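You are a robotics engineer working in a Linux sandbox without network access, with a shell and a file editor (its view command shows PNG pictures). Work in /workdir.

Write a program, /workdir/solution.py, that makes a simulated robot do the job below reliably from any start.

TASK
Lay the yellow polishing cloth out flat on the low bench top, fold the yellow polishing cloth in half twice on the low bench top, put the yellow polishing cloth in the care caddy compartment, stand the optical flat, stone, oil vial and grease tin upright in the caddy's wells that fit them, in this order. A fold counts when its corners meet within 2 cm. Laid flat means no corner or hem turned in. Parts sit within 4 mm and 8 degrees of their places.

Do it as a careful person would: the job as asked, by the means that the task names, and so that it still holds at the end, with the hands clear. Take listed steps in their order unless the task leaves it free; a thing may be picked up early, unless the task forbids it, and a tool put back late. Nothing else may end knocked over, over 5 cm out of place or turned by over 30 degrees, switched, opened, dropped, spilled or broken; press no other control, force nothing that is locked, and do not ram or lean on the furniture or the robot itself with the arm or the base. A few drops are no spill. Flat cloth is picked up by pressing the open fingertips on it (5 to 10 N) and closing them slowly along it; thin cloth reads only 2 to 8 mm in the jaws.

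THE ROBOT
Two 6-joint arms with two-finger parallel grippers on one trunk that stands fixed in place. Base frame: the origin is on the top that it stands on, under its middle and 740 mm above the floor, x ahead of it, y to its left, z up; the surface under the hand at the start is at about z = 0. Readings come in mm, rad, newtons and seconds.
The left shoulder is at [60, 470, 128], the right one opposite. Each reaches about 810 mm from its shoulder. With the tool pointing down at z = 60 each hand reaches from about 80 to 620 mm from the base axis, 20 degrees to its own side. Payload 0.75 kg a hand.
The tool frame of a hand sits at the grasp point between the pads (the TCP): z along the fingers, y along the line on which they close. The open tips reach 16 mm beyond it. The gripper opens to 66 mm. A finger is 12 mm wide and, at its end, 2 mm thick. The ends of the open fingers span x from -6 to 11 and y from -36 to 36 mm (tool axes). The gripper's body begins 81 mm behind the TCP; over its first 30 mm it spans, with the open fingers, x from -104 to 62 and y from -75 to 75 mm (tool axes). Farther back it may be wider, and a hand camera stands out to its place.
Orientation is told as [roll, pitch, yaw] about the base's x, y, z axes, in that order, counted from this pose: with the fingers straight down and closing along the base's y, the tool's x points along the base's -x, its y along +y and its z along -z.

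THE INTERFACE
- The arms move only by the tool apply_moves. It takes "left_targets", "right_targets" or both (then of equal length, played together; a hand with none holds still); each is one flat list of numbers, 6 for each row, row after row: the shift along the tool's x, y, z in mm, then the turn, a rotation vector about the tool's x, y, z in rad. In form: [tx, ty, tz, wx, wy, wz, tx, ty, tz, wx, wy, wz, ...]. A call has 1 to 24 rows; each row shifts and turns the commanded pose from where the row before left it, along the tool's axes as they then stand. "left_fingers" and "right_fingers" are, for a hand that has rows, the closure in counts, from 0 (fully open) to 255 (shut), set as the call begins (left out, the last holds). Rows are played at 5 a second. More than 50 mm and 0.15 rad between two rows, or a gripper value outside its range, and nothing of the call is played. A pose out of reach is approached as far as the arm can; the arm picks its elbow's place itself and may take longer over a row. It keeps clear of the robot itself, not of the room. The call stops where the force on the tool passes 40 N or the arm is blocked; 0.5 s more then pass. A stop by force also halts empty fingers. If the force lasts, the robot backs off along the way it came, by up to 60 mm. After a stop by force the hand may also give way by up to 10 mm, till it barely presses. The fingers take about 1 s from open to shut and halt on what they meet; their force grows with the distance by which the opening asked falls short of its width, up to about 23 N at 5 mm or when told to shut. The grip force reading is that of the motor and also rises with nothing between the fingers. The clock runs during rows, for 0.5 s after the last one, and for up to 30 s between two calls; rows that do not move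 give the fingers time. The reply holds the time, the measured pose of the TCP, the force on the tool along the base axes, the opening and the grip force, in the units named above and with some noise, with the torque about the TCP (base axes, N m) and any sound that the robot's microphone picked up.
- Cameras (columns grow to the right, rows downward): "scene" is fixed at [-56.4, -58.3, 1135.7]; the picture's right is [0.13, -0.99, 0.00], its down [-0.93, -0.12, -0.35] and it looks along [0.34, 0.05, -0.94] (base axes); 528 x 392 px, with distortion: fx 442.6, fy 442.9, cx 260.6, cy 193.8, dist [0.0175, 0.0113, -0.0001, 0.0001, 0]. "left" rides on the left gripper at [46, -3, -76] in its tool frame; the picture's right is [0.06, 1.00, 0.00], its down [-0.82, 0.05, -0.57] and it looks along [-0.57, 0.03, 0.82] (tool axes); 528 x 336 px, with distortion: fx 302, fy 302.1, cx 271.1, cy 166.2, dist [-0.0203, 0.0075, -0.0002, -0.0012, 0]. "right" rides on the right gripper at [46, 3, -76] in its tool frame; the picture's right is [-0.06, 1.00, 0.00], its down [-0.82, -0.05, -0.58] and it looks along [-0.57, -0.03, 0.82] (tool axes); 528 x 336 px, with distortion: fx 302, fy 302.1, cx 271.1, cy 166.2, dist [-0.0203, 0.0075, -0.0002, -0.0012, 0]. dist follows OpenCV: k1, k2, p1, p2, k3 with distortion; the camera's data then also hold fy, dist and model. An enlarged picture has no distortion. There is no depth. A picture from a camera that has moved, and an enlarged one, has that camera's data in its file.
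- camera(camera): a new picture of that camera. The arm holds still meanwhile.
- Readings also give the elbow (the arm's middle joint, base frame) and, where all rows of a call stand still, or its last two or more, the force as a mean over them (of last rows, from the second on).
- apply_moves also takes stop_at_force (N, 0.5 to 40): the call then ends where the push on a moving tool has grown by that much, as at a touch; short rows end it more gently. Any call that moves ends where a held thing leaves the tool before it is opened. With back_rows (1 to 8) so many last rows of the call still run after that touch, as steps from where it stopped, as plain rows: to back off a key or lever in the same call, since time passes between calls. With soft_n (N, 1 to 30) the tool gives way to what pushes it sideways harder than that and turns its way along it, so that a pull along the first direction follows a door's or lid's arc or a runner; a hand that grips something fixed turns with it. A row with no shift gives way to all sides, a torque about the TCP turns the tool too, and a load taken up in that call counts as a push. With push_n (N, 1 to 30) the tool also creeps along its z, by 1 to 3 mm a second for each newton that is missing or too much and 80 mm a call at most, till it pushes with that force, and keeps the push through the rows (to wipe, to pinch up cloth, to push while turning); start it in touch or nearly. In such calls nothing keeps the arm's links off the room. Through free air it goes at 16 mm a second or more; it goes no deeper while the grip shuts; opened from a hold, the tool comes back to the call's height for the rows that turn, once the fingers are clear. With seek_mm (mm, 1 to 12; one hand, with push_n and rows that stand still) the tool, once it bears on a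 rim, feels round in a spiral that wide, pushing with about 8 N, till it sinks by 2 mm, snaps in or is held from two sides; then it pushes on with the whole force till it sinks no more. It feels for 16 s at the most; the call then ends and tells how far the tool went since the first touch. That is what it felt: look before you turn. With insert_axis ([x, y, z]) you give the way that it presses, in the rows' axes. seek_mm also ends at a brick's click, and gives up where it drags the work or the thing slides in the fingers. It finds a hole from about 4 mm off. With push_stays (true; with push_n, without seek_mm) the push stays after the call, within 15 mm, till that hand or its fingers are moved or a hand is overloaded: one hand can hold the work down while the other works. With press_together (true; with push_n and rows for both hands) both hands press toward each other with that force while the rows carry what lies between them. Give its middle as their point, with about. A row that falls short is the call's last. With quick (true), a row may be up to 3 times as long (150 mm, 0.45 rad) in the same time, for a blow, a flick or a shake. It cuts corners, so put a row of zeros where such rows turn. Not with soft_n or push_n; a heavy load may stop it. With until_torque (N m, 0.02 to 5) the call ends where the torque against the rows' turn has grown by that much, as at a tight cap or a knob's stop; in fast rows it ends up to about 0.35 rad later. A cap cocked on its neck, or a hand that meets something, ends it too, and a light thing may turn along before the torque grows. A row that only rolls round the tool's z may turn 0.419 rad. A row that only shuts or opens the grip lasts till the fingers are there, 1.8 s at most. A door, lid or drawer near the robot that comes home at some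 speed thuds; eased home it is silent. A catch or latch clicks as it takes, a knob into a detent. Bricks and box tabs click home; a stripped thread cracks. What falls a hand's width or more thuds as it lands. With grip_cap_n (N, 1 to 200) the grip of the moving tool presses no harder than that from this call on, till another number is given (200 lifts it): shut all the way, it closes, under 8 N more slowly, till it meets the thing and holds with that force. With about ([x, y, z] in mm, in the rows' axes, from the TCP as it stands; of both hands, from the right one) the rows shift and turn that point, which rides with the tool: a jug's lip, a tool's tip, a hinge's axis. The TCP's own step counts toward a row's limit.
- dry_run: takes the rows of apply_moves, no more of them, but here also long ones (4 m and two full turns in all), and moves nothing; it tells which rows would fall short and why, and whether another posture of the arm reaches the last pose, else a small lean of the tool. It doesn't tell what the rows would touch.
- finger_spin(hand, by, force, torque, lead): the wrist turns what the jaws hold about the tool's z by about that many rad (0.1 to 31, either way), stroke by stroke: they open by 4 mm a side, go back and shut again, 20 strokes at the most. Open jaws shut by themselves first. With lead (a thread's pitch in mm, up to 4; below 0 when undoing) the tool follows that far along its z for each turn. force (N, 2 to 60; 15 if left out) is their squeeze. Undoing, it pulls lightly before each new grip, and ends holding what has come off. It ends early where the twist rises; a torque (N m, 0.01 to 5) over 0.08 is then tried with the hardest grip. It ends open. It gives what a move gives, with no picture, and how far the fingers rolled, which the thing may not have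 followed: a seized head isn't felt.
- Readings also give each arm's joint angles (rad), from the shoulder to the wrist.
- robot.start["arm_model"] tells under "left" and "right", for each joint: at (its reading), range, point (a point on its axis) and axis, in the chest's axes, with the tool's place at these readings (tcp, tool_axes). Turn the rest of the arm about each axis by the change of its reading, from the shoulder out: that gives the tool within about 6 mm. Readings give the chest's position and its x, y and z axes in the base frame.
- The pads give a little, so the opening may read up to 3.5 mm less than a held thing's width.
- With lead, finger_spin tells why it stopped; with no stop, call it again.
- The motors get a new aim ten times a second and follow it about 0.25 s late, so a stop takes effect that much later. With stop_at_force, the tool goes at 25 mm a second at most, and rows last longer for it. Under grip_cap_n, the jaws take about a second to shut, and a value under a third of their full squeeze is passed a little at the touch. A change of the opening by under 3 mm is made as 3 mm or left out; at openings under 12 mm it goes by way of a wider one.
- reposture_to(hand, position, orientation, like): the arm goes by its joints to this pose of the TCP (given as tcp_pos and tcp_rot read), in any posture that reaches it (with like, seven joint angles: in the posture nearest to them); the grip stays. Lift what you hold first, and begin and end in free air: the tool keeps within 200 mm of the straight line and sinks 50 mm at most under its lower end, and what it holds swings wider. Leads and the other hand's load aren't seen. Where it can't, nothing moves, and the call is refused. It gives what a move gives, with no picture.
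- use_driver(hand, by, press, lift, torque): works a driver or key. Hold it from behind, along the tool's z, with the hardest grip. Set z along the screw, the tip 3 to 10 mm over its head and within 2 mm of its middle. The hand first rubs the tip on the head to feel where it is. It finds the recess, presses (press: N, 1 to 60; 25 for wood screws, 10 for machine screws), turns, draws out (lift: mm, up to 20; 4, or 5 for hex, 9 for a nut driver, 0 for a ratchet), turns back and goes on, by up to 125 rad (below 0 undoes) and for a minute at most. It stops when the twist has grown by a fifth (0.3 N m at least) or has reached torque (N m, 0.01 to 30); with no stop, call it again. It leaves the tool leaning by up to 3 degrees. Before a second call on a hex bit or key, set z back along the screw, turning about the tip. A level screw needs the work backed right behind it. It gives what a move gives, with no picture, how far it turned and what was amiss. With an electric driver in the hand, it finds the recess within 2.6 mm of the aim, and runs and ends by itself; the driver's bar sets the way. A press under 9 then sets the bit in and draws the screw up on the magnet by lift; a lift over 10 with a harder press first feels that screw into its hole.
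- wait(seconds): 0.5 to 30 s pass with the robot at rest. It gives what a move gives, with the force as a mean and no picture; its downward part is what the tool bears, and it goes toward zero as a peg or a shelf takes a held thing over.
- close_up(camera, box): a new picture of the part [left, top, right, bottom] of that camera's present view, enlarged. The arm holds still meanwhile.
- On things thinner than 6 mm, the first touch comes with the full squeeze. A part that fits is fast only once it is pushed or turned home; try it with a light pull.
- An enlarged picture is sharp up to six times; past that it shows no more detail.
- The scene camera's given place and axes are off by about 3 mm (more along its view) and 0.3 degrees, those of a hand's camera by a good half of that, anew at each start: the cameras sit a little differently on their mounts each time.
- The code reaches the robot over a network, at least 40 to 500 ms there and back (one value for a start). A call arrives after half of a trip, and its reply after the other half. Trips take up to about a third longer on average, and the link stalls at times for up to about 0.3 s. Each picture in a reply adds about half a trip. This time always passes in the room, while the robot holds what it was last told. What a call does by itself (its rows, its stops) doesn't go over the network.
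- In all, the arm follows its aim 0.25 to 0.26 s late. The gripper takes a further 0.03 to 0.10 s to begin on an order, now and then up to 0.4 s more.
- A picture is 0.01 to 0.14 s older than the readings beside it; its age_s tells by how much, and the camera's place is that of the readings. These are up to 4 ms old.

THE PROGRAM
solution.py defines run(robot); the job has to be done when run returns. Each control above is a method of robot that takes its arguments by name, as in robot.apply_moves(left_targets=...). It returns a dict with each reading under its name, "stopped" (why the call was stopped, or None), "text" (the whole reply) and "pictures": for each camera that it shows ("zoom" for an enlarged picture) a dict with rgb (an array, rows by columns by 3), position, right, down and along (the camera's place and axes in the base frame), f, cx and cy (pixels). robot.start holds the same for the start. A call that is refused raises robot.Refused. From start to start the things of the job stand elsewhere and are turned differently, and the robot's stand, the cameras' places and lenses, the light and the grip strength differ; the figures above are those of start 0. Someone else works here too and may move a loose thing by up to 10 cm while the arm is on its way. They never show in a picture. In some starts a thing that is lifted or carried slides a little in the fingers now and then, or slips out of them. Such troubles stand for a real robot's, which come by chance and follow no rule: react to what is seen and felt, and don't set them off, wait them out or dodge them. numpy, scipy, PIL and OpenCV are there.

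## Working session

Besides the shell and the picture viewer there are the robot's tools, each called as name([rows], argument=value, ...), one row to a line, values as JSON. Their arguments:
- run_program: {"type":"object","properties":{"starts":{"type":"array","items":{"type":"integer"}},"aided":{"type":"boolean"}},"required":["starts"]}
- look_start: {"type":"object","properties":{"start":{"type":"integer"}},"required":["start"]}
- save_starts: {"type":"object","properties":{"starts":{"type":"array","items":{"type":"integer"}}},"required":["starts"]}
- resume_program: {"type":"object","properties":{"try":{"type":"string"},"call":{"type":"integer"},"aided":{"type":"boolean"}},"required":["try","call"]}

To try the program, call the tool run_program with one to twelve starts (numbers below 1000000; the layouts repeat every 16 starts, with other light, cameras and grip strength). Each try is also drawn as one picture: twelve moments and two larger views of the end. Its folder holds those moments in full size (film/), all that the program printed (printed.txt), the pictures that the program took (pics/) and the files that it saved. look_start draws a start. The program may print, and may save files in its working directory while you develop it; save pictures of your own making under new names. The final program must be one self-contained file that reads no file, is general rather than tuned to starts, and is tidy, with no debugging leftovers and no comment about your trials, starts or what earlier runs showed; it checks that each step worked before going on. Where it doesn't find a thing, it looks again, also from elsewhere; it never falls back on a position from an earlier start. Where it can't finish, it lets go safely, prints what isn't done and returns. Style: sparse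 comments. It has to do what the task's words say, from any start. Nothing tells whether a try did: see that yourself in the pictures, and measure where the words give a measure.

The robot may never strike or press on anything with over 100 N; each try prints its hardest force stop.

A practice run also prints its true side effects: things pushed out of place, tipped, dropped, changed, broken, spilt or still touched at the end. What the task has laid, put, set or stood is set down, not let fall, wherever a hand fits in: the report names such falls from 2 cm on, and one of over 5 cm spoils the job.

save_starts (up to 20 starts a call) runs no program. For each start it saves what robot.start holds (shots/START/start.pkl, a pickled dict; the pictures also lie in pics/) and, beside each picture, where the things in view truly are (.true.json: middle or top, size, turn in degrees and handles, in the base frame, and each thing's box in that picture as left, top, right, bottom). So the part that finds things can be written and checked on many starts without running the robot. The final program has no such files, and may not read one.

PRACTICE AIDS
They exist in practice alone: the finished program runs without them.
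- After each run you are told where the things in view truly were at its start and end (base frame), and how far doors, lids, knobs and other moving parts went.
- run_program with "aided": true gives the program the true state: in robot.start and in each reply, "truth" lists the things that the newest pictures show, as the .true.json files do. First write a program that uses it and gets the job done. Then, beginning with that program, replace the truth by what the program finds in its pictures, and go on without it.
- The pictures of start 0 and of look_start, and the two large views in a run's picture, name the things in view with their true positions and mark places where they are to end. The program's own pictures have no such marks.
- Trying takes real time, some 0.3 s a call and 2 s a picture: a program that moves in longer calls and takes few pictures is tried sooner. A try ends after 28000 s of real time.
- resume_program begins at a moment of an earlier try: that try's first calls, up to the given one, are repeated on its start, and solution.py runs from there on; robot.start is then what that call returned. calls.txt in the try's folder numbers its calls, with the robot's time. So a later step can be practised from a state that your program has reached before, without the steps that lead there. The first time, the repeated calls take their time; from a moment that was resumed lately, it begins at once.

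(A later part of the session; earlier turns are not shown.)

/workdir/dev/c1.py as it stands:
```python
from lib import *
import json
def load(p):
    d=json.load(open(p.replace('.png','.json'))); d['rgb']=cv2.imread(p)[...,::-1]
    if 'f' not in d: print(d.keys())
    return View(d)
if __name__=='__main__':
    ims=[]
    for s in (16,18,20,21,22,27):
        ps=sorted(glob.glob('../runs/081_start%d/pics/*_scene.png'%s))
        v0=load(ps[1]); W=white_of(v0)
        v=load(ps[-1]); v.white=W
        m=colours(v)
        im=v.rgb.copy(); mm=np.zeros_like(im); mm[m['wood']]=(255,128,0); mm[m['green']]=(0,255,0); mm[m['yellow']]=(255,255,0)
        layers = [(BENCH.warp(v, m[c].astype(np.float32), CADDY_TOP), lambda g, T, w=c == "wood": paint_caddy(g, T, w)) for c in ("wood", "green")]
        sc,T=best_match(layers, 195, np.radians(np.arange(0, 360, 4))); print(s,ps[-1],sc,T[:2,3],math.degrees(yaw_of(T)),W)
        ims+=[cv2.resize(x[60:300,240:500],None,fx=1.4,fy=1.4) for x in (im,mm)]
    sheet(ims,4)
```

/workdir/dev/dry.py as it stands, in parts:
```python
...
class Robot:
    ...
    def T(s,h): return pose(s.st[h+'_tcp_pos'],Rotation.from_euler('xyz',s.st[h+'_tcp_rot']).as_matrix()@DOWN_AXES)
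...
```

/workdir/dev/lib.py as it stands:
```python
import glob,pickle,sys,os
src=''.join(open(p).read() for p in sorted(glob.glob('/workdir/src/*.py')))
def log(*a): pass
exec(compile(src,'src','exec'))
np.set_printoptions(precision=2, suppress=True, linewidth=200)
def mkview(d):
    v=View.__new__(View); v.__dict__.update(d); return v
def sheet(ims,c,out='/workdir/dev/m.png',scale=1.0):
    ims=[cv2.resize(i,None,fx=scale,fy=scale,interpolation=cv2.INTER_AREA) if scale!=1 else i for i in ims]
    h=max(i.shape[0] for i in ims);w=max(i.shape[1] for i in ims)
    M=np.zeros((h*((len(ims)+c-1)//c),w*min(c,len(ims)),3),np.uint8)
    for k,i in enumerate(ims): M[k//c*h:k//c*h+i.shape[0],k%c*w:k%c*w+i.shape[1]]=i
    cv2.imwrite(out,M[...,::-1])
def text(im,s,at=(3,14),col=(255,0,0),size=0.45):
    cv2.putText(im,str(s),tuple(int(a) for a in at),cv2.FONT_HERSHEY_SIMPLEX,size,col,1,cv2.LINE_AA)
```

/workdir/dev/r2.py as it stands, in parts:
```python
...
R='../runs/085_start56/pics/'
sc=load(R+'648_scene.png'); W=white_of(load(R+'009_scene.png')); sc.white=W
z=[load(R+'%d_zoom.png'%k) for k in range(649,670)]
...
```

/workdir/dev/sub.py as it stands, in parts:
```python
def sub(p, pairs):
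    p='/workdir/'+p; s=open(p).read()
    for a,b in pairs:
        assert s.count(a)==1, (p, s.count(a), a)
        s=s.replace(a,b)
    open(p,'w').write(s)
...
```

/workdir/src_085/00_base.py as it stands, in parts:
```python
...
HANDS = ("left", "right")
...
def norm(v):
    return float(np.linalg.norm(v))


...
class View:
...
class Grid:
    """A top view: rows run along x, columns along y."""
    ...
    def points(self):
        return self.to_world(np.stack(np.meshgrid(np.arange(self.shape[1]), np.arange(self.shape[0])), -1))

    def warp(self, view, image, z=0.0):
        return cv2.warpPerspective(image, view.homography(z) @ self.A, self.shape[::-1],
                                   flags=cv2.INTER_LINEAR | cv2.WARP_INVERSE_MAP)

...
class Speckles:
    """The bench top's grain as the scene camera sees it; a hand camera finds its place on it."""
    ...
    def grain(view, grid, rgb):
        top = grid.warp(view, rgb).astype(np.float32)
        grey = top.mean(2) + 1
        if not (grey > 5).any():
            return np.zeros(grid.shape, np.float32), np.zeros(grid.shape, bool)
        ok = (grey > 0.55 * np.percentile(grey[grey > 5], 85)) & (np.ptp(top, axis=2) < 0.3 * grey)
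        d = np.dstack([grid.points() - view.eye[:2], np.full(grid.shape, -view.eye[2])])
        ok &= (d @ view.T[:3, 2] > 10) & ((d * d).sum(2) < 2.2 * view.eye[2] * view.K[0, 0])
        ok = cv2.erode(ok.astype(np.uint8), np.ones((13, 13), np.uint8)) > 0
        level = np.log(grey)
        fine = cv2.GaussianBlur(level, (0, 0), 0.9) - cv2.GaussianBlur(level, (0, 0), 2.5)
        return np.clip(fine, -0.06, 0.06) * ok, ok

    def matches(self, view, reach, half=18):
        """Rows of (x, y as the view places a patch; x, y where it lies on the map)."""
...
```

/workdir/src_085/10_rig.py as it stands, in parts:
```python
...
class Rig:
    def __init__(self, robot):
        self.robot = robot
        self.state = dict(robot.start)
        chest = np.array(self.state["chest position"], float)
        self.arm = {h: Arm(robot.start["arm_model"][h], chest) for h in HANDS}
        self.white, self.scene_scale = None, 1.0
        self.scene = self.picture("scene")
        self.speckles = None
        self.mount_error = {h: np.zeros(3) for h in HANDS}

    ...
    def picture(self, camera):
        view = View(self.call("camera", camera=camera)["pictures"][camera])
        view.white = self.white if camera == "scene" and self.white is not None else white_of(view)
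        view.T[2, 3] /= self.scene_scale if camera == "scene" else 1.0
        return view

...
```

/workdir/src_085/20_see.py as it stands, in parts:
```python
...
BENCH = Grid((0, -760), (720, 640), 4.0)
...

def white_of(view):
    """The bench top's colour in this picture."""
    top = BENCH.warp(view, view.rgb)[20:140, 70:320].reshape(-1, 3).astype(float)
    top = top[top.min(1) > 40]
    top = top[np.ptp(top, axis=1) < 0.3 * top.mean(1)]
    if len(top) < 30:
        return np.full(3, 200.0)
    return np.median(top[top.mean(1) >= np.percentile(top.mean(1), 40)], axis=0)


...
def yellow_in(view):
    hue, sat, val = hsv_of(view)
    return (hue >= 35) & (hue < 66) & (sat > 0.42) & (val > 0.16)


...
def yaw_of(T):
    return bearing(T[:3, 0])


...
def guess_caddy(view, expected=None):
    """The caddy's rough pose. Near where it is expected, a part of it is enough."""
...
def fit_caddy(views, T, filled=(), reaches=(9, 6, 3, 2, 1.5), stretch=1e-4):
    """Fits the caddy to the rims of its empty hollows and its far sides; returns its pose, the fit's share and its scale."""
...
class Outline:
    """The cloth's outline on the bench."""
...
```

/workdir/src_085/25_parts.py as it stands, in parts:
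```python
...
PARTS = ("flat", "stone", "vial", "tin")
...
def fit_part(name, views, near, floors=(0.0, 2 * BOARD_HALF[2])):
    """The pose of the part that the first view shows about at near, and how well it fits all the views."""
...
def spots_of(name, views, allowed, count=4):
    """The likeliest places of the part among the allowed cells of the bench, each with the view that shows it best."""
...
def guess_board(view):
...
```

```bash
cd /workdir; for r in 081 082 084; do echo $r $(grep -h "^MEET" runs/${r}_start*/solution.py | sort -u); for d in runs/${r}_start*; do grep -h "FOLDED\|STOWED" $d/log.txt | sed "s/^/${d: -2}/; s/\[\[.*//" | cut -c1-130; done; done
```

```text
081 MEET = vec(1, 8, 0)
16 FOLDED 1 est 19.3 true 18.8 rel L4: (-11,9,-5) (-10,15,-3) (-8,17,-1) [164. 164.] call 304 t 666.8
16 FOLDED 2 est 11.3 true 12.2 rel L4: (-11,-1,-7) (-4,9,-5) (-7,3,-4) [162. 163.] call 486 t 1084.3
16 STOWED 2 est 8.7 true 6.7 rel L4: (1,0,-8) (1,7,-6) (-2,2,-5) [159. 163.] call 511 t 1139.6
18 FOLDED 1 est 15.3 true 15.5 rel L4: (-8,9,-4) (-7,11,-2) (-4,15,0) [164. 164.] call 338 t 675.5
18 STOWED 1 est 14.0 true 13.0 rel L4: (-1,10,-5) (-2,11,-4) (-2,13,-1) [160. 162.] call 363 t 724.6
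19 FOLDED 1 est 21.6 true 20.0 rel L4: (-15,11,-6) (-12,16,-2) (-3,0,-9) [166. 163.] call 362 t 735.9
19 FOLDED 2 est 17.2 true 18.7 rel L4: (-8,12,-3) (-5,18,2) (-3,18,4) [161. 163.] call 582 t 1216.9
19 STOWED 2 est 23.1 true 23.3 rel L4: (-7,22,-5) (-5,22,2) (-3,23,4) [164. 161.] call 606 t 1269.8
19 FOLDED 3 est 10.4 true 11.0 rel L4: (-11,1,-7) (-6,8,-4) (-4,0,-5) [162. 163.] call 751 t 1569.7
19 STOWED 3 est 3.8 true 8.1 rel L4: (-3,6,-8) (-2,8,-6) (-2,4,-5) [161. 162.] call 776 t 1624.1
20 FOLDED 1 est 11.6 true 16.6 rel L4: (-14,9,-10) (-12,11,-8) (-1,13,-7) [169. 164.] call 237 t 451.6
20 STOWED 1 est 13.7 true 16.1 rel L4: (-9,13,-10) (-10,13,-8) (1,13,-7) [166. 161.] call 261 t 502.2
21 FOLDED 1 est 18.7 true 17.5 rel L4: (-14,10,-10) (-9,15,-3) (-7,15,1) [163. 164.] call 373 t 677.2
21 FOLDED 2 est 15.8 true 15.0 rel L4: (-12,-3,-16) (-12,9,-14) (-6,-1,-4) [161. 166.] call 579 t 1080.0
21 STOWED 2 est 16.9 true 12.8 rel L4: (-3,0,-19) (-6,11,-19) (-4,-1,-4) [164. 167.] call 603 t 1125.3
22 FOLDED 1 est 7.3 true 7.2 rel L4: (-6,-4,-4) (-3,1,-2) (-2,1,-1) [161. 160.] call 229 t 365.9
22 STOWED 1 est 4.2 true 4.0 rel L4: (0,0,-5) (0,3,-3) (0,4,-2) [162. 163.] call 252 t 407.0
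23 FOLDED 1 est 21.6 true 23.3 rel L4: (-20,12,-6) (-14,16,-3) (-8,3,-2) [170. 162.] call 320 t 601.2
23 FOLDED 2 est 20.2 true 19.7 rel L4: (-13,-2,-4) (-17,10,-4) (-5,-1,0) [161. 170.] call 493 t 978.3
23 FOLDED 3 est 26.6 true 29.1 rel L4: (-4,-3,-8) (-2,-5,-3) (-15,21,-8) [162. 172.] call 758 t 1554.3
25 FOLDED 2 est 18.3 true 19.2 rel L4: (-8,2,-7) (-4,5,-7) (-3,19,-3) [163. 165.] call 594 t 1074.9
25 FOLDED 3 est 17.1 true 19.8 rel L4: (-13,15,-11) (-7,12,-11) (-4,17,1) [162. 162.] call 789 t 1454.0
27 FOLDED 1 est 3.8 true 9.2 rel L4: (-9,-2,-4) (-6,3,-2) (-4,0,-2) [161. 162.] call 343 t 728.4
27 STOWED 1 est 9.5 true 5.8 rel L4: (-2,4,-3) (-3,5,-1) (-3,3,0) [161. 158.] call 367 t 781.0
28 FOLDED 1 est 19.2 true 17.5 rel L4: (-11,-3,-2) (-5,4,0) (-15,9,3) [163. 160.] call 237 t 464.7
28 FOLDED 2 est 29.7 true 44.9 rel L4: (12,-34,-7) (13,-22,-7) (-12,4,-7) [167. 174.] call 405 t 817.1
28 FOLDED 3 est 20.0 true 36.0 rel L4: (-2,17,-11) (3,19,-9) (1,36,-6) [164. 170.] call 614 t 1265.8
29 FOLDED 1 est 13.0 true 16.1 rel L4: (-9,-11,-3) (-7,-6,-2) (-11,5,1) [163. 161.] call 245 t 529.4
29 FOLDED 2 est 18.0 true 18.4 rel L4: (-15,10,-4) (-12,14,-3) (-5,15,-2) [168. 164.] call 462 t 1009.2
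30 FOLDED 1 est 12.5 true 14.6 rel L4: (-4,6,-5) (1,12,-3) (-4,14,2) [158. 165.] call 241 t 415.1
30 STOWED 1 est 15.7 true 15.8 rel L4: (1,13,-5) (2,14,-3) (-3,16,1) [165. 163.] call 266 t 461.1
082 MEET = vec(-3, 12, 0)
32 FOLDED 1 est 18.9 true 17.7 rel L4: (-9,9,-5) (-3,12,-3) (-5,17,2) [165. 159.] call 227 t 409.4
32 FOLDED 2 est 2.8 true 26.2 rel L4: (3,-26,-2) (5,-16,-1) (-4,-1,-2) [164. 165.] call 454 t 889.2
32 STOWED 2 est 21.1 true 24.1 rel L4: (9,-21,-2) (8,-15,-1) (0,1,-2) [165. 170.] call 480 t 938.2
32 FOLDED 3 est 26.2 true 26.0 rel L4: (-4,4,-17) (11,3,-15) (0,26,-15) [162. 169.] call 841 t 1670.7
33 FOLDED 1 est 12.9 true 16.5 rel L4: (-7,-12,-4) (-4,-9,1) (-11,4,-2) [161. 159.] call 243 t 456.5
33 STOWED 1 est 11.2 true 15.0 rel L4: (-2,-8,-5) (-1,-6,0) (-8,6,-3) [162. 166.] call 269 t 506.7
34 FOLDED 1 est 10.7 true 10.0 rel L4: (-10,-1,-6) (-7,5,-3) (-5,4,-2) [162. 164.] call 293 t 596.7
34 STOWED 1 est 19.3 true 14.0 rel L4: (-6,8,-6) (-7,12,-1) (-7,11,0) [166. 163.] call 319 t 646.0
35 FOLDED 1 est 43.2 true 43.0 rel L4: (-41,-13,-8) (-36,20,-1) (-13,-2,-17) [181. 165.] call 269 t 460.0
36 FOLDED 1 est 13.4 true 12.6 rel L4: (-7,2,-4) (-5,8,-2) (-4,12,1) [162. 167.] call 246 t 518.6
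36 STOWED 1 est 16.1 true 14.0 rel L4: (-4,13,-5) (-3,14,-3) (-1,14,0) [162. 161.] call 272 t 575.6
37 FOLDED 1 est 20.0 true 18.4 rel L4: (-9,0,-2) (-8,1,0) (-16,9,3) [163. 161.] call 240 t 451.4
37 FOLDED 2 est 24.0 true 22.8 rel L4: (-13,12,-11) (-10,19,-5) (-9,21,-1) [164. 164.] call 830 t 1699.0
38 FOLDED 1 est 13.6 true 29.4 rel L4: (2,-18,-5) (3,-15,-3) (-7,10,-5) [163. 170.] call 239 t 400.1
38 FOLDED 2 est 12.4 true 24.0 rel L4: (-4,-14,-5) (-1,-11,-3) (-5,10,-1) [164. 166.] call 387 t 685.3
38 STOWED 2 est 13.0 true 19.9 rel L4: (2,-8,-6) (1,-8,-4) (-1,11,-2) [171. 161.] call 411 t 726.5
39 FOLDED 1 est 32.0 true 33.1 rel L4: (-2,-11,-9) (5,-10,-7) (-11,19,-9) [161. 171.] call 341 t 690.8
39 FOLDED 2 est 11.1 true 15.7 rel L4: (-13,4,-13) (-14,7,-11) (-9,7,-8) [159. 167.] call 577 t 1215.7
39 STOWED 2 est 12.7 true 12.0 rel L4: (-6,7,-13) (-10,7,-10) (-6,6,-7) [165. 159.] call 602 t 1267.0
41 FOLDED 1 est 25.8 true 24.1 rel L4: (-20,4,-2) (-18,16,-1) (-7,4,0) [169. 166.] call 267 t 450.7
41 FOLDED 2 est 14.1 true 23.0 rel L4: (-9,-9,-9) (-6,-3,-9) (-8,14,-8) [163. 163.] call 757 t 1442.9
41 STOWED 2 est 13.7 true 15.0 rel L4: (-4,-1,-8) (-3,-1,-6) (-1,14,-6) [103. 169.] call 783 t 1487.2
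42 FOLDED 1 est 12.8 true 20.5 rel L4: (-18,7,-3) (-14,15,1) (-6,17,4) [169. 164.] call 409 t 742.3
42 STOWED 1 est 13.8 true 13.6 rel L4: (-6,8,-5) (-7,12,2) (-4,12,4) [166. 162.] call 433 t 785.9
43 FOLDED 1 est 2.4 true 8.6 rel L4: (-7,-5,-8) (-8,-1,-5) (-4,-2,-6) [164. 160.] call 214 t 365.0
43 STOWED 1 est 12.4 true 8.2 rel L4: (-3,4,-8) (-6,5,-5) (-5,4,-4) [163. 160.] call 239 t 410.1
084 MEET = vec(5, 6, 0)
44 FOLDED 1 est 3.1 true 13.4 rel L4: (-12,-6,-2) (-11,3,0) (-3,-2,-1) [161. 166.] hidden 3.7 
44 STOWED 1 est 13.2 true 11.2 rel L4: (-9,-1,-3) (-10,5,-1) (-2,1,-1) [162. 166.] hidden None 
45 FOLDED 1 est 25.2 true 25.2 rel L4: (-15,10,-5) (-12,16,-3) (-14,21,-2) [166. 167.] hidden 21.3 
45 FOLDED 2 est 20.9 true 19.4 rel L4: (-13,9,-5) (-6,15,-4) (-11,16,1) [160. 164.] hidden 12.5 
45 FOLDED 3 est 16.2 true 35.7 rel L4: (-11,8,-2) (-7,14,1) (-14,-21,7) [165. 161.] hidden 7.3 
45 STOWED 3 est 15.4 true 34.7 rel L4: (-2,12,-6) (-4,14,-3) (-8,-21,1) [160. 163.] hidden None 
46 FOLDED 1 est 15.7 true 14.4 rel L4: (-9,4,-5) (-11,8,-4) (-8,12,0) [167. 166.] hidden 18.5 
46 FOLDED 2 est 21.2 true 19.7 rel L4: (-14,12,-6) (-10,17,-5) (-8,18,-3) [164. 163.] hidden 10.8 
46 FOLDED 3 est 21.8 true 19.7 rel L4: (-13,12,-10) (-10,17,-7) (-6,12,-5) [164. 161.] hidden 5.4 
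47 FOLDED 1 est 23.0 true 23.3 rel L4: (-14,13,-10) (-12,20,-3) (-9,18,-2) [165. 164.] hidden 10.2 
48 FOLDED 1 est 12.1 true 13.0 rel L4: (-13,0,-4) (-7,6,1) (-7,3,2) [162. 162.] hidden 12.3 
48 STOWED 1 est 11.7 true 8.5 rel L4: (-4,0,-4) (-6,6,-1) (-5,3,0) [162. 166.] hidden None 
49 FOLDED 1 est 24.4 true 24.7 rel L4: (-21,13,0) (-11,18,5) (-13,20,7) [162. 163.] hidden 30.5 
49 FOLDED 2 est 25.6 true 24.8 rel L4: (-20,14,-5) (-16,19,-3) (-12,21,2) [166. 165.] hidden 22.7 
49 FOLDED 3 est 22.7 true 27.7 rel L4: (-21,18,-4) (-15,17,0) (-7,21,2) [167. 163.] hidden 24.8 
50 FOLDED 1 est 17.4 true 15.0 rel L4: (-11,-1,-5) (-8,7,-4) (-9,12,-2) [164. 164.] hidden 15.8 
50 STOWED 1 est 12.6 true 10.2 rel L4: (3,2,-5) (1,4,-4) (-4,9,-3) [160. 165.] hidden None 
51 FOLDED 1 est 19.2 true 23.4 rel L4: (-17,13,-9) (-15,18,-9) (-4,18,-5) [166. 163.] hidden 8.6 
51 FOLDED 2 est 25.7 true 22.7 rel L4: (-21,6,-6) (-15,17,-3) (-6,0,-6) [170. 166.] hidden 8.5 
51 FOLDED 3 est 30.7 true 28.2 rel L4: (-21,15,-12) (-16,22,-11) (-8,27,-10) [168. 170.] hidden 30.3 
52 FOLDED 1 est 13.2 true 18.4 rel L4: (-14,11,-5) (-7,17,-5) (-4,15,0) [162. 163.] hidden 0.0 
52 STOWED 1 est 19.2 true 18.1 rel L4: (-6,16,-7) (-3,18,-6) (-2,16,0) [161. 164.] hidden None 
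53 FOLDED 1 est 24.0 true 27.3 rel L4: (-13,14,-5) (-6,20,-4) (-13,24,-1) [160. 167.] hidden 14.5 
53 FOLDED 2 est 19.1 true 19.2 rel L4: (-14,8,-7) (-9,17,-3) (-6,3,-4) [164. 164.] hidden 6.2 
55 FOLDED 1 est 16.3 true 20.6 rel L4: (-14,11,-9) (-13,16,-3) (-5,14,-2) [164. 162.] hidden 8.5 
55 STOWED 1 est 25.0 true 23.3 rel L4: (-8,22,-10) (-8,20,-2) (-3,17,-2) [164. 167.] hidden None 
55 FOLDED 2 est 21.6 true 18.0 rel L4: (-15,6,-14) (-10,15,-11) (-7,6,-11) [167. 166.] hidden 14.4 
```

```bash
cd /workdir/dev; cat > z3.py <<'E'
import glob,re,numpy as np
D=[];M=[]
for run,m in (('081',(1,8)),('082',(-3,12)),('084',(5,6))):
    for d in sorted(glob.glob(f'/workdir/runs/{run}_start*')):
        for l in open(d+'/log.txt'):
            if l.startswith(' FOLDED') and 'rel L4' in l:
                c=np.array([[int(x) for x in t.split(',')][:2] for t in re.findall(r'\((-?\d+,-?\d+,-?\d+)\)',l)[:3]]+[[0,0]],float)
                D.append(c);M.append(m)
D=np.array(D);M=np.array(M,float)
for m in np.unique(M,axis=0):
    k=(M==m).all(1); print(m,k.sum(),np.median(D[k],0).tolist())
for k in (1.0,0.6):
  print('slope',k)
  for x in (-14,-11,-8,-5,-2,1,4):
    row=[]
    for y in (4,6,8,10,12,14):
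        C=D.copy(); C[:,:2]-=k*(np.array([x,y])-M)[:,None]
        s=np.linalg.norm(C[:,:,None]-C[:,None],axis=3).max((1,2))
        row.append('%.2f/%.2f'%((1/(1+np.exp(s-17))).mean(),(1/(1+np.exp(s-20))).mean()))
    print(x,*row)
E
python3 z3.py
```

```text
[-3. 12.] 17 [[-9.0, -1.0], [-6.0, 3.0], [-7.0, 10.0], [0.0, 0.0]]
[1. 8.] 22 [[-11.0, 4.0], [-6.5, 10.5], [-4.5, 11.0], [0.0, 0.0]]
[5. 6.] 21 [[-14.0, 11.0], [-11.0, 17.0], [-8.0, 15.0], [0.0, 0.0]]
slope 1.0
-14 0.18/0.41 0.25/0.48 0.30/0.52 0.34/0.53 0.36/0.52 0.36/0.52
-11 0.27/0.51 0.32/0.58 0.37/0.59 0.40/0.58 0.41/0.57 0.41/0.55
-8 0.32/0.56 0.39/0.63 0.43/0.63 0.44/0.61 0.43/0.59 0.42/0.57
-5 0.32/0.56 0.40/0.63 0.44/0.64 0.45/0.62 0.44/0.60 0.43/0.59
-2 0.31/0.52 0.36/0.60 0.42/0.63 0.43/0.62 0.43/0.60 0.42/0.58
1 0.27/0.46 0.31/0.53 0.36/0.58 0.39/0.59 0.39/0.58 0.37/0.57
4 0.22/0.39 0.24/0.44 0.28/0.49 0.30/0.52 0.31/0.53 0.28/0.51
slope 0.6
-14 0.36/0.60 0.40/0.62 0.43/0.63 0.44/0.63 0.44/0.62 0.44/0.60
-11 0.37/0.60 0.41/0.63 0.44/0.64 0.45/0.63 0.45/0.63 0.44/0.61
-8 0.36/0.59 0.40/0.62 0.43/0.63 0.44/0.63 0.45/0.63 0.44/0.62
-5 0.34/0.57 0.37/0.60 0.41/0.62 0.43/0.62 0.44/0.62 0.44/0.62
-2 0.31/0.53 0.34/0.57 0.38/0.59 0.41/0.61 0.42/0.61 0.42/0.61
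1 0.29/0.49 0.31/0.53 0.34/0.56 0.37/0.58 0.38/0.59 0.39/0.59
4 0.26/0.44 0.28/0.47 0.30/0.51 0.32/0.53 0.33/0.55 0.34/0.56
```

```bash
cd /workdir; grep -n "time\.\(time\|monotonic\|perf\)\|TimeUp" runs/084_start44/solution.py | cut -c1-200; for d in runs/084_start*; do echo $d $(grep -h "DONE\|real" $d/log.txt | tail -1) $(tail -1 $d/calls.txt); done; ls -l --time-style=full-iso runs/084_start44 | head -8; sed -n 1,25p src/00_base.py; head -3 runs/084_start44/log.txt | cut -c1-200
```

```text
2547:class TimeUp(Exception): pass
2553:    if truth(cloth.rig) and cloth.rig.state['time_s'] > 1450: raise TimeUp
2556:    if truth(self.rig) and self.rig.state['time_s'] > 1620: raise TimeUp
2562:    except TimeUp: log('TIMEUP'); print('time up')
runs/084_start44 DONE tin 531 878.2 554 904.9 s close_up
runs/084_start45 DONE tin 944 1647.0 969 1682.5 s close_up
runs/084_start46 764 1450.9 s close_up
runs/084_start47 684 1451.3 s close_up
runs/084_start48 DONE tin 602 985.8 627 1019.6 s close_up
runs/084_start49 790 1506.8 s close_up
runs/084_start50 DONE tin 533 915.6 557 945.5 s close_up
runs/084_start51 832 1516.0 s close_up
runs/084_start52 797 1554.5 s close_up
runs/084_start53 795 1495.9 s close_up
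runs/084_start54 684 1467.5 s close_up
runs/084_start55 760 1473.6 s close_up
total 46916
-rw-r--r-- 1 agent agent    1278 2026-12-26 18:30:57.829791111 +0000 bench.pkl
-rw-r--r-- 1 agent agent  624410 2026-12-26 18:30:57.881512018 +0000 c00.pkl
-rw-r--r-- 1 agent agent  144941 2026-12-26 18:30:57.880173611 +0000 c00.png
-rw-r--r-- 1 agent agent  624551 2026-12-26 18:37:56.021518725 +0000 c01.pkl
-rw-r--r-- 1 agent agent  229172 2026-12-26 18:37:56.020191248 +0000 c01.png
-rw-r--r-- 1 agent agent  624551 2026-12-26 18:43:48.458287897 +0000 c02.pkl
-rw-r--r-- 1 agent agent  220274 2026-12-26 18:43:48.456206113 +0000 c02.png
import copy
import itertools
import math

import cv2
import numpy as np
from scipy import ndimage, optimize
from scipy.spatial.transform import Rotation

HANDS = ("left", "right")
UP = np.array([0.0, 0.0, 1.0])
DOWN_AXES = np.diag([-1.0, 1.0, -1.0])
FULL_OPEN = 66.0
FINGER_END = np.array([2.5, 0.0, 16.0])


class Failed(Exception):
    pass


class OutOfTime(Exception):
    pass


def other(hand):
caddy [ 448.6 -307.6] 10.7 0.87 0.9951
left True 1 [-0.8 -0.2  1.1]
left True 2 [-0.8 -0.2  1.1]
```

```bash
cd /workdir/dev; cat > ed.py <<'E'
from sub import *
sub('src/20_see.py',[('''def white_of(view):
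    """The bench top's colour in this picture."""
    top = BENCH.warp(view, view.rgb)[20:140, 70:320].reshape(-1, 3).astype(float)
    top = top[top.min(1) > 40]
    top = top[np.ptp(top, axis=1) < 0.3 * top.mean(1)]
    if len(top) < 30:
        return np.full(3, 200.0)
''','''def bench_pixels(view):
    top = BENCH.warp(view, view.rgb)[20:140, 70:320].reshape(-1, 3).astype(float)
    return top[top.min(1) > 40]


def cast_of(view):
    """The colour cast of the picture's camera, taken from the palest part of the bench."""
    top = bench_pixels(view)
    if len(top) < 30:
        return np.ones(3)
    pale = top[top.min(1) >= np.percentile(top.min(1), 70)]
    return np.median(pale / pale.mean(1, keepdims=True), axis=0)


def white_of(view, cast):
    """The bench top's colour in this picture."""
    top = bench_pixels(view)
    top = top[np.ptp(top / cast, axis=1) < 0.25 * top.mean(1)]
    if len(top) < 30:
        return 200.0 * cast
''')])
sub('src/10_rig.py',[('''        view.white = self.white if camera == "scene" and self.white is not None else white_of(view)
''','''        view.white = self.white if camera == "scene" and self.white is not None else white_of(view, self.cast[camera])
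'''),('''        self.white, self.scene_scale = None, 1.0
''','''        self.white, self.scene_scale = None, 1.0
        self.cast = {camera: cast_of(View(robot.start["pictures"][camera])) for camera in ("scene", *HANDS)}
''')])
sub('src/00_base.py',[('''        top = grid.warp(view, rgb).astype(np.float32)
        grey = top.mean(2) + 1
''','''        top = (grid.warp(view, rgb) * (view.white.mean() / view.white)).astype(np.float32)
        grey = top.mean(2) + 1
''')])
E
python3 ed.py; cat > r3.py <<'E'
from c1 import *
import pickle
def num(p): return int(p.split('/')[-1].split('_')[0])
for d in sorted(glob.glob('../runs/085_start*')+glob.glob('../runs/084_start*')+glob.glob('../runs/082_start*')):
    fs=sorted(glob.glob(d+'/pics/*.png'),key=num); out=[]
    for cam in ('scene','left','right'):
        ps=[p for p in fs if p.endswith(cam+'.png')]
        if not ps: continue
        c=[cast_of(load(p)) for p in ps[:3]]
        out.append('%s %d n%d %s d%.2f d%.2f'%(cam[0],num(ps[0]),len(bench_pixels(load(ps[0]))),c[0],abs(c[0]-c[-1]).max(),abs(c[1%len(c)]-c[-1]).max()))
    print(d[-2:],*out)
E
python3 r3.py; ls ../shots | wc -l; ls ../shots/0 ../shots/0/pics
```

```text
32 s 0 n28603 [1.02 1.01 0.98] d0.00 d0.00 l 0 n4482 [1.   1.01 1.  ] d0.00 d0.00 r 0 n2434 [1.01 1.01 0.98] d0.01 d0.00
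33 s 0 n29176 [1.03 1.   0.97] d0.00 d0.00 l 0 n5099 [1.07 0.99 0.93] d0.00 d0.00 r 0 n2234 [1.01 1.01 0.98] d0.00 d0.00
34 s 0 n29649 [1.02 1.   0.98] d0.00 d0.00 l 0 n6601 [1.07 0.99 0.94] d0.00 d0.00 r 0 n2290 [1.04 1.   0.96] d0.01 d0.00
35 s 0 n29468 [1.01 0.99 1.  ] d0.00 d0.00 l 0 n4792 [1.03 0.99 0.98] d0.00 d0.00 r 0 n2370 [1.01 1.   0.99] d0.00 d0.00
36 s 0 n29066 [1.   1.01 0.99] d0.00 d0.00 l 0 n6504 [1.04 1.   0.96] d0.00 d0.00 r 0 n2105 [0.93 1.   1.06] d0.00 d0.00
37 s 0 n29152 [1.03 1.   0.97] d0.00 d0.00 l 0 n4838 [1.01 1.   0.99] d0.00 d0.00 r 0 n2374 [0.99 1.01 1.  ] d0.01 d0.00
38 s 0 n27645 [1.03 0.99 0.98] d0.00 d0.00 l 0 n4748 [1.04 1.   0.96] d0.00 d0.00 r 0 n7379 [1.01 1.01 0.98] d0.01 d0.00
39 s 0 n28714 [1.05 1.02 0.94] d0.00 d0.00 l 0 n3693 [1.08 1.   0.92] d0.00 d0.00 r 0 n7421 [1.06 1.01 0.94] d0.01 d0.00
40 s 0 n29123 [0.98 1.01 1.02] d0.00 d0.00 l 0 n7710 [0.99 1.   1.01] d0.00 d0.00 r 0 n2303 [0.94 1.01 1.05] d0.00 d0.00
41 s 0 n28799 [1.09 1.   0.91] d0.00 d0.00 l 0 n4510 [1.07 1.   0.93] d0.00 d0.00 r 0 n7615 [1.05 1.01 0.94] d0.01 d0.00
42 s 0 n27594 [0.87 1.02 1.11] d0.00 d0.00 l 0 n4217 [1.03 0.98 0.99] d0.00 d0.00 r 0 n7256 [0.99 1.   1.01] d0.01 d0.00
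43 s 0 n29599 [1.03 1.   0.96] d0.00 d0.00 l 0 n4093 [1.05 1.   0.95] d0.00 d0.00 r 0 n2526 [1.03 1.   0.96] d0.00 d0.00
44 s 0 n28342 [1.04 0.99 0.97] d0.00 d0.00 l 0 n4041 [0.99 1.   1.02] d0.00 d0.00 r 0 n7437 [1.02 1.   0.98] d0.01 d0.00
45 s 0 n29032 [0.99 1.01 1.  ] d0.00 d0.00 l 0 n4689 [1.03 1.   0.97] d0.00 d0.00 r 0 n2478 [1.04 0.99 0.96] d0.01 d0.00
46 s 0 n28793 [1.04 1.01 0.96] d0.00 d0.00 l 0 n5766 [1.09 0.99 0.91] d0.00 d0.00 r 0 n2314 [0.99 1.02 0.99] d0.00 d0.00
47 s 0 n29391 [1.04 1.01 0.95] d0.00 d0.00 l 0 n5199 [1.05 0.99 0.95] d0.00 d0.00 r 0 n2561 [1.04 1.   0.96] d0.00 d0.00
48 s 0 n28881 [1.02 1.01 0.97] d0.00 d0.00 l 0 n5112 [1.02 1.01 0.97] d0.00 d0.00 r 0 n2126 [1.04 1.   0.96] d0.00 d0.00
49 s 0 n29327 [1.01 1.   0.99] d0.00 d0.00 l 0 n5444 [0.99 1.01 1.  ] d0.00 d0.00 r 0 n2265 [1.01 1.01 0.98] d0.01 d0.00
50 s 0 n29344 [1.04 1.   0.96] d0.00 d0.00 l 0 n3837 [1.03 1.   0.96] d0.00 d0.00 r 0 n2268 [1.02 1.   0.98] d0.01 d0.00
51 s 0 n29199 [1.07 0.99 0.93] d0.00 d0.00 l 0 n5614 [1.06 1.   0.95] d0.00 d0.00 r 0 n2400 [1.06 1.   0.94] d0.01 d0.00
52 s 0 n27595 [1.04 1.   0.97] d0.00 d0.00 l 0 n7003 [1.03 0.99 0.98] d0.00 d0.00 r 0 n1921 [1.04 1.   0.96] d0.01 d0.00
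53 s 0 n28820 [1.09 0.99 0.91] d0.00 d0.00 l 0 n6409 [1.02 1.01 0.97] d0.00 d0.00 r 0 n7747 [1.03 1.01 0.96] d0.01 d0.00
54 s 0 n28484 [0.97 1.   1.03] d0.00 d0.00 l 0 n5554 [0.99 1.   1.  ] d0.00 d0.00 r 0 n6178 [1.02 1.   0.98] d0.01 d0.00
55 s 0 n27695 [1.01 1.   0.98] d0.00 d0.00 l 0 n8260 [1.04 1.   0.96] d0.00 d0.00 r 0 n2095 [1.02 0.99 0.99] d0.00 d0.00
56 s 0 n29290 [1.01 1.01 0.98] d0.00 d0.00 l 0 n4013 [1. 1. 1.] d0.00 d0.00 r 0 n2260 [1.03 1.01 0.96] d0.00 d0.00
57 s 0 n28570 [1.07 0.99 0.95] d0.00 d0.00 l 0 n7005 [1.03 1.01 0.96] d0.00 d0.00 r 0 n8866 [1.01 1.01 0.98] d0.00 d0.00
58 s 0 n28840 [1.06 1.   0.94] d0.00 d0.00 l 0 n6613 [1.05 1.   0.95] d0.00 d0.00 r 0 n2648 [1.03 1.01 0.97] d0.00 d0.00
59 s 0 n28248 [1.02 1.   0.98] d0.00 d0.00 l 0 n3520 [1.04 1.01 0.95] d0.00 d0.00 r 0 n6892 [1.06 1.   0.95] d0.01 d0.00
60 s 0 n29192 [1. 1. 1.] d0.00 d0.00 l 0 n9135 [1.01 1.01 0.98] d0.00 d0.00 r 0 n8105 [1.02 1.01 0.97] d0.01 d0.00
61 s 0 n28568 [1.04 1.   0.96] d0.00 d0.00 l 0 n4279 [1.06 0.99 0.95] d0.00 d0.00 r 0 n1895 [1.02 1.   0.97] d0.01 d0.00
62 s 0 n29322 [1.02 0.99 0.99] d0.00 d0.00 l 0 n4432 [1. 1. 1.] d0.01 d0.01 r 0 n7267 [1.04 1.   0.96] d0.00 d0.00
63 s 0 n28693 [1. 1. 1.] d0.00 d0.00 l 0 n3728 [1.04 0.99 0.98] d0.00 d0.00 r 0 n2467 [1. 1. 1.] d0.00 d0.00
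64 s 0 n29126 [1.06 0.99 0.95] d0.00 d0.00 l 0 n7958 [1.05 1.   0.95] d0.00 d0.00 r 0 n2258 [1.06 1.   0.95] d0.00 d0.00
65 s 0 n27267 [1.07 0.99 0.94] d0.00 d0.00 l 0 n8554 [1.03 1.   0.97] d0.00 d0.00 r 0 n6936 [1.02 1.01 0.97] d0.01 d0.00
66 s 0 n29123 [1.   1.01 0.99] d0.00 d0.00 l 0 n3981 [1.02 1.   0.98] d0.00 d0.00 r 0 n8790 [1.01 1.01 0.98] d0.01 d0.00
67 s 0 n25656 [1.2  0.96 0.85] d0.00 d0.00 l 0 n3603 [1.01 1.   0.99] d0.00 d0.00 r 0 n7357 [1. 1. 1.] d0.00 d0.00
16
../shots/0:
pics
start.pkl

../shots/0/pics:
000_left.json
000_left.png
000_left.true.json
000_right.json
000_right.png
000_right.true.json
000_scene.json
000_scene.png
000_scene.true.json
```

```bash
cd /workdir; for d in runs/084_start*; do echo $d $(date -r $d/cal.pkl +%T) $(date -r $d/$(ls -t $d | grep -v "^film\|^calls\|^pics\|^printed\|^solution" | head -1) +%T) $(tail -1 $d/calls.txt); done; for d in runs/085_start*; do echo $d $(date -r $d/calls.txt +%T) $(date -r $d/printed.txt +%T) $(date -r $d/film.png +%T) $(tail -1 $d/calls.txt); done; ls -l --time-style=full-iso solution_085.py
```

```text
runs/084_start44 18:30:57 19:10:08 554 904.9 s close_up
runs/084_start45 18:29:35 19:48:14 969 1682.5 s close_up
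runs/084_start46 18:30:58 19:50:23 764 1450.9 s close_up
runs/084_start47 18:31:12 19:48:46 684 1451.3 s close_up
runs/084_start48 18:28:45 19:14:31 627 1019.6 s close_up
runs/084_start49 18:31:25 19:49:08 790 1506.8 s close_up
runs/084_start50 18:29:02 19:11:55 557 945.5 s close_up
runs/084_start51 18:28:58 19:50:22 832 1516.0 s close_up
runs/084_start52 18:29:44 19:52:19 797 1554.5 s close_up
runs/084_start53 18:31:04 19:51:10 795 1495.9 s close_up
runs/084_start54 18:32:06 19:44:13 684 1467.5 s close_up
runs/084_start55 18:29:23 19:48:55 760 1473.6 s close_up
runs/085_start56 00:00:00 20:30:54 00:00:00 673 1221.8 s close_up
runs/085_start57 00:00:00 20:44:43 00:00:00 1062 1980.1 s close_up
runs/085_start58 00:00:00 21:06:46 00:00:00 1319 2864.1 s close_up
runs/085_start59 00:00:00 21:10:56 00:00:00 1453 2836.5 s close_up
runs/085_start60 00:00:00 21:07:24 00:00:00 1456 2843.8 s close_up
runs/085_start61 00:00:00 21:07:14 00:00:00 1272 2877.2 s close_up
runs/085_start62 00:00:00 21:15:54 00:00:00 1641 3473.9 s close_up
runs/085_start63 00:00:00 20:30:43 00:00:00 824 1463.8 s close_up
runs/085_start64 00:00:00 20:18:54 00:00:00 567 1029.0 s close_up
runs/085_start65 00:00:00 20:14:13 00:00:00 492 797.9 s close_up
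runs/085_start66 00:00:00 20:16:28 00:00:00 511 938.4 s close_up
runs/085_start67 00:00:00 20:02:08 00:00:00 136 158.4 s apply_moves
-rw-r--r-- 1 agent agent 116320 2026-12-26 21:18:07.114962809 +0000 solution_085.py
```

```bash
cd /workdir/dev; cat > r1.py <<'E'
from c1 import *
R='../runs/085_start67/pics/'
cast={c:cast_of(load(R+'000_%s.png'%c)) for c in ('scene','left','right')}
sc=load(R+'009_scene.png'); W=white_of(sc,cast['scene']); print(W)
z=[load(p) for p in sorted(glob.glob(R+'0[12]*_zoom.png'))]
for v in z: v.white=W
sc.white=W; T=guess_caddy(sc); v=load(R+'008_zoom.png'); print(T[:3,3],fit_caddy([v],T,stretch=0.01)[1:])
B=guess_board(sc); print('board',None if B is None else (B[:3,3],yaw_of(B)))
o=Outline(sc); print('cloth',o.area,o.mid)
sp=Speckles(z,Grid((0,-560),(680,600)))
print(sp.known.mean())
for n in (33,37,41,45,49,52):
    v=load(R+'%03d_left.png'%n); v.white=white_of(v,cast['left'])
    for reach in (32,):
        m=sp.matches(v,reach)
        k=0
        if len(m)>=4:
            a=cv2.estimateAffine2D(m[:,:2].copy(),m[:,2:].copy(),ransacReprojThreshold=2.0)[1].ravel()>0; k=a.sum()
            print(n,reach,len(m),k,(m[a,2:]-m[a,:2]).mean(0),(m[a,2:]-m[a,:2]).std(0))
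        else: print(n,reach,len(m))
P=BENCH.points(); allowed=(P[...,0]<680)&(P[...,1]<600)&(np.linalg.norm(P,axis=2)>70)
for name in PARTS:
    for spot,view in spots_of(name,z,allowed,2):
        view=copy.copy(view); view.floor=-np.inf; T,q=fit_part(name,[view],spot); print(name,spot,T[:3,3],round(q,2))
im=np.clip(sc.rgb/W*200,0,255).astype(np.uint8); im2=im.copy(); im2[yellow_in(sc)]=(255,0,0)
sheet([sc.rgb,im,im2],3)
E
python3 r1.py; sed -i "s/white_of(load(R+'009_scene.png'))/white_of(sc,cast_of(sc))/" r2.py; python3 r2.py 2>&1 | tail -32
```

```text
[209. 167. 148.]
[ 452. -208.    0.] (np.float64(0.8270944741532977), np.float64(0.9962190869153017))
board (array([284., 352.,   0.]), 1.1868238913561442)
cloth 24561.0 [539.33 363.83]
0.6710953346855983
33 32 217 127 [  4.26 -10.01] [4.84 2.91]
37 32 102 75 [  0.24 -19.36] [4.44 6.09]
41 32 173 134 [  2.48 -21.92] [3.3  4.09]
45 32 239 170 [ 2.62 -2.16] [4.4  5.28]
49 32 185 133 [  2.27 -14.42] [5.88 3.59]
52 32 250 159 [  9.54 -17.01] [5.05 1.73]
flat [340. 476.  25.] [339.46 461.9   34.  ] 0.81
flat [ 344. -108.   25.] [ 343.3  -118.37   34.  ] 0.61
stone [332. 412.  25.] [327.47 394.16  35.  ] 0.95
vial [156. 292.  25.] [158.87 300.63  14.  ] 0.88
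vial [588. 336.  25.] [561.67 305.11  54.  ] 0.24
tin [324. 220.  25.] [332.95 227.64  18.  ] 0.93
tin [ 344. -116.   25.] [ 340.96 -118.27   36.  ] 0.18
[ 409.91 -468.44    0.  ]
[ 288. -384.   25.] [ 292.82 -380.56   38.  ] [0. 0. 1.] 0.8249806676592145
[ 456. -328.   25.] [ 463.56 -325.13   27.  ] [0.95 0.32 0.  ] 0.7973767193880948
[ 372. -616.   25.] [ 365.8  -593.03   44.  ] [-0.33  0.94  0.  ] 0.5666101546514601
[ 340. -544.   25.] [ 341.55 -548.12   27.  ] [0.92 0.39 0.  ] 0.4574304521083832
[ 288. -384.   25.] [0.69] 0.8249806676592145
[ 456. -328.   25.] [0.65] 0.7973767193880948
[ 372. -616.   25.] [0.6] 0.5666101546514601
[ 340. -544.   25.] [0.6] 0.4574304521083832
[ 316. -492.   25.] [0.6] 0.448072404572458
[ 536. -556.   25.] [0.58] 0.514183589390346
[ 424. -596.   25.] [0.55] 0.2503588540213449
[ 484. -404.   25.] [0.54] 0.6913344065348307
[ 516. -484.   25.] [0.54] 0.4556098211379278
[248. 524.  25.] [0.54] 0.8367244175502232
left [-0. -0. -1.] [[  0.   0.   1.]
 [274.   0.  16.]]
left [-0.  0. -1.] [[  0.   0.   1.]
 [274.   0.  16.]]
the flat cannot be gripped where it is
left
```

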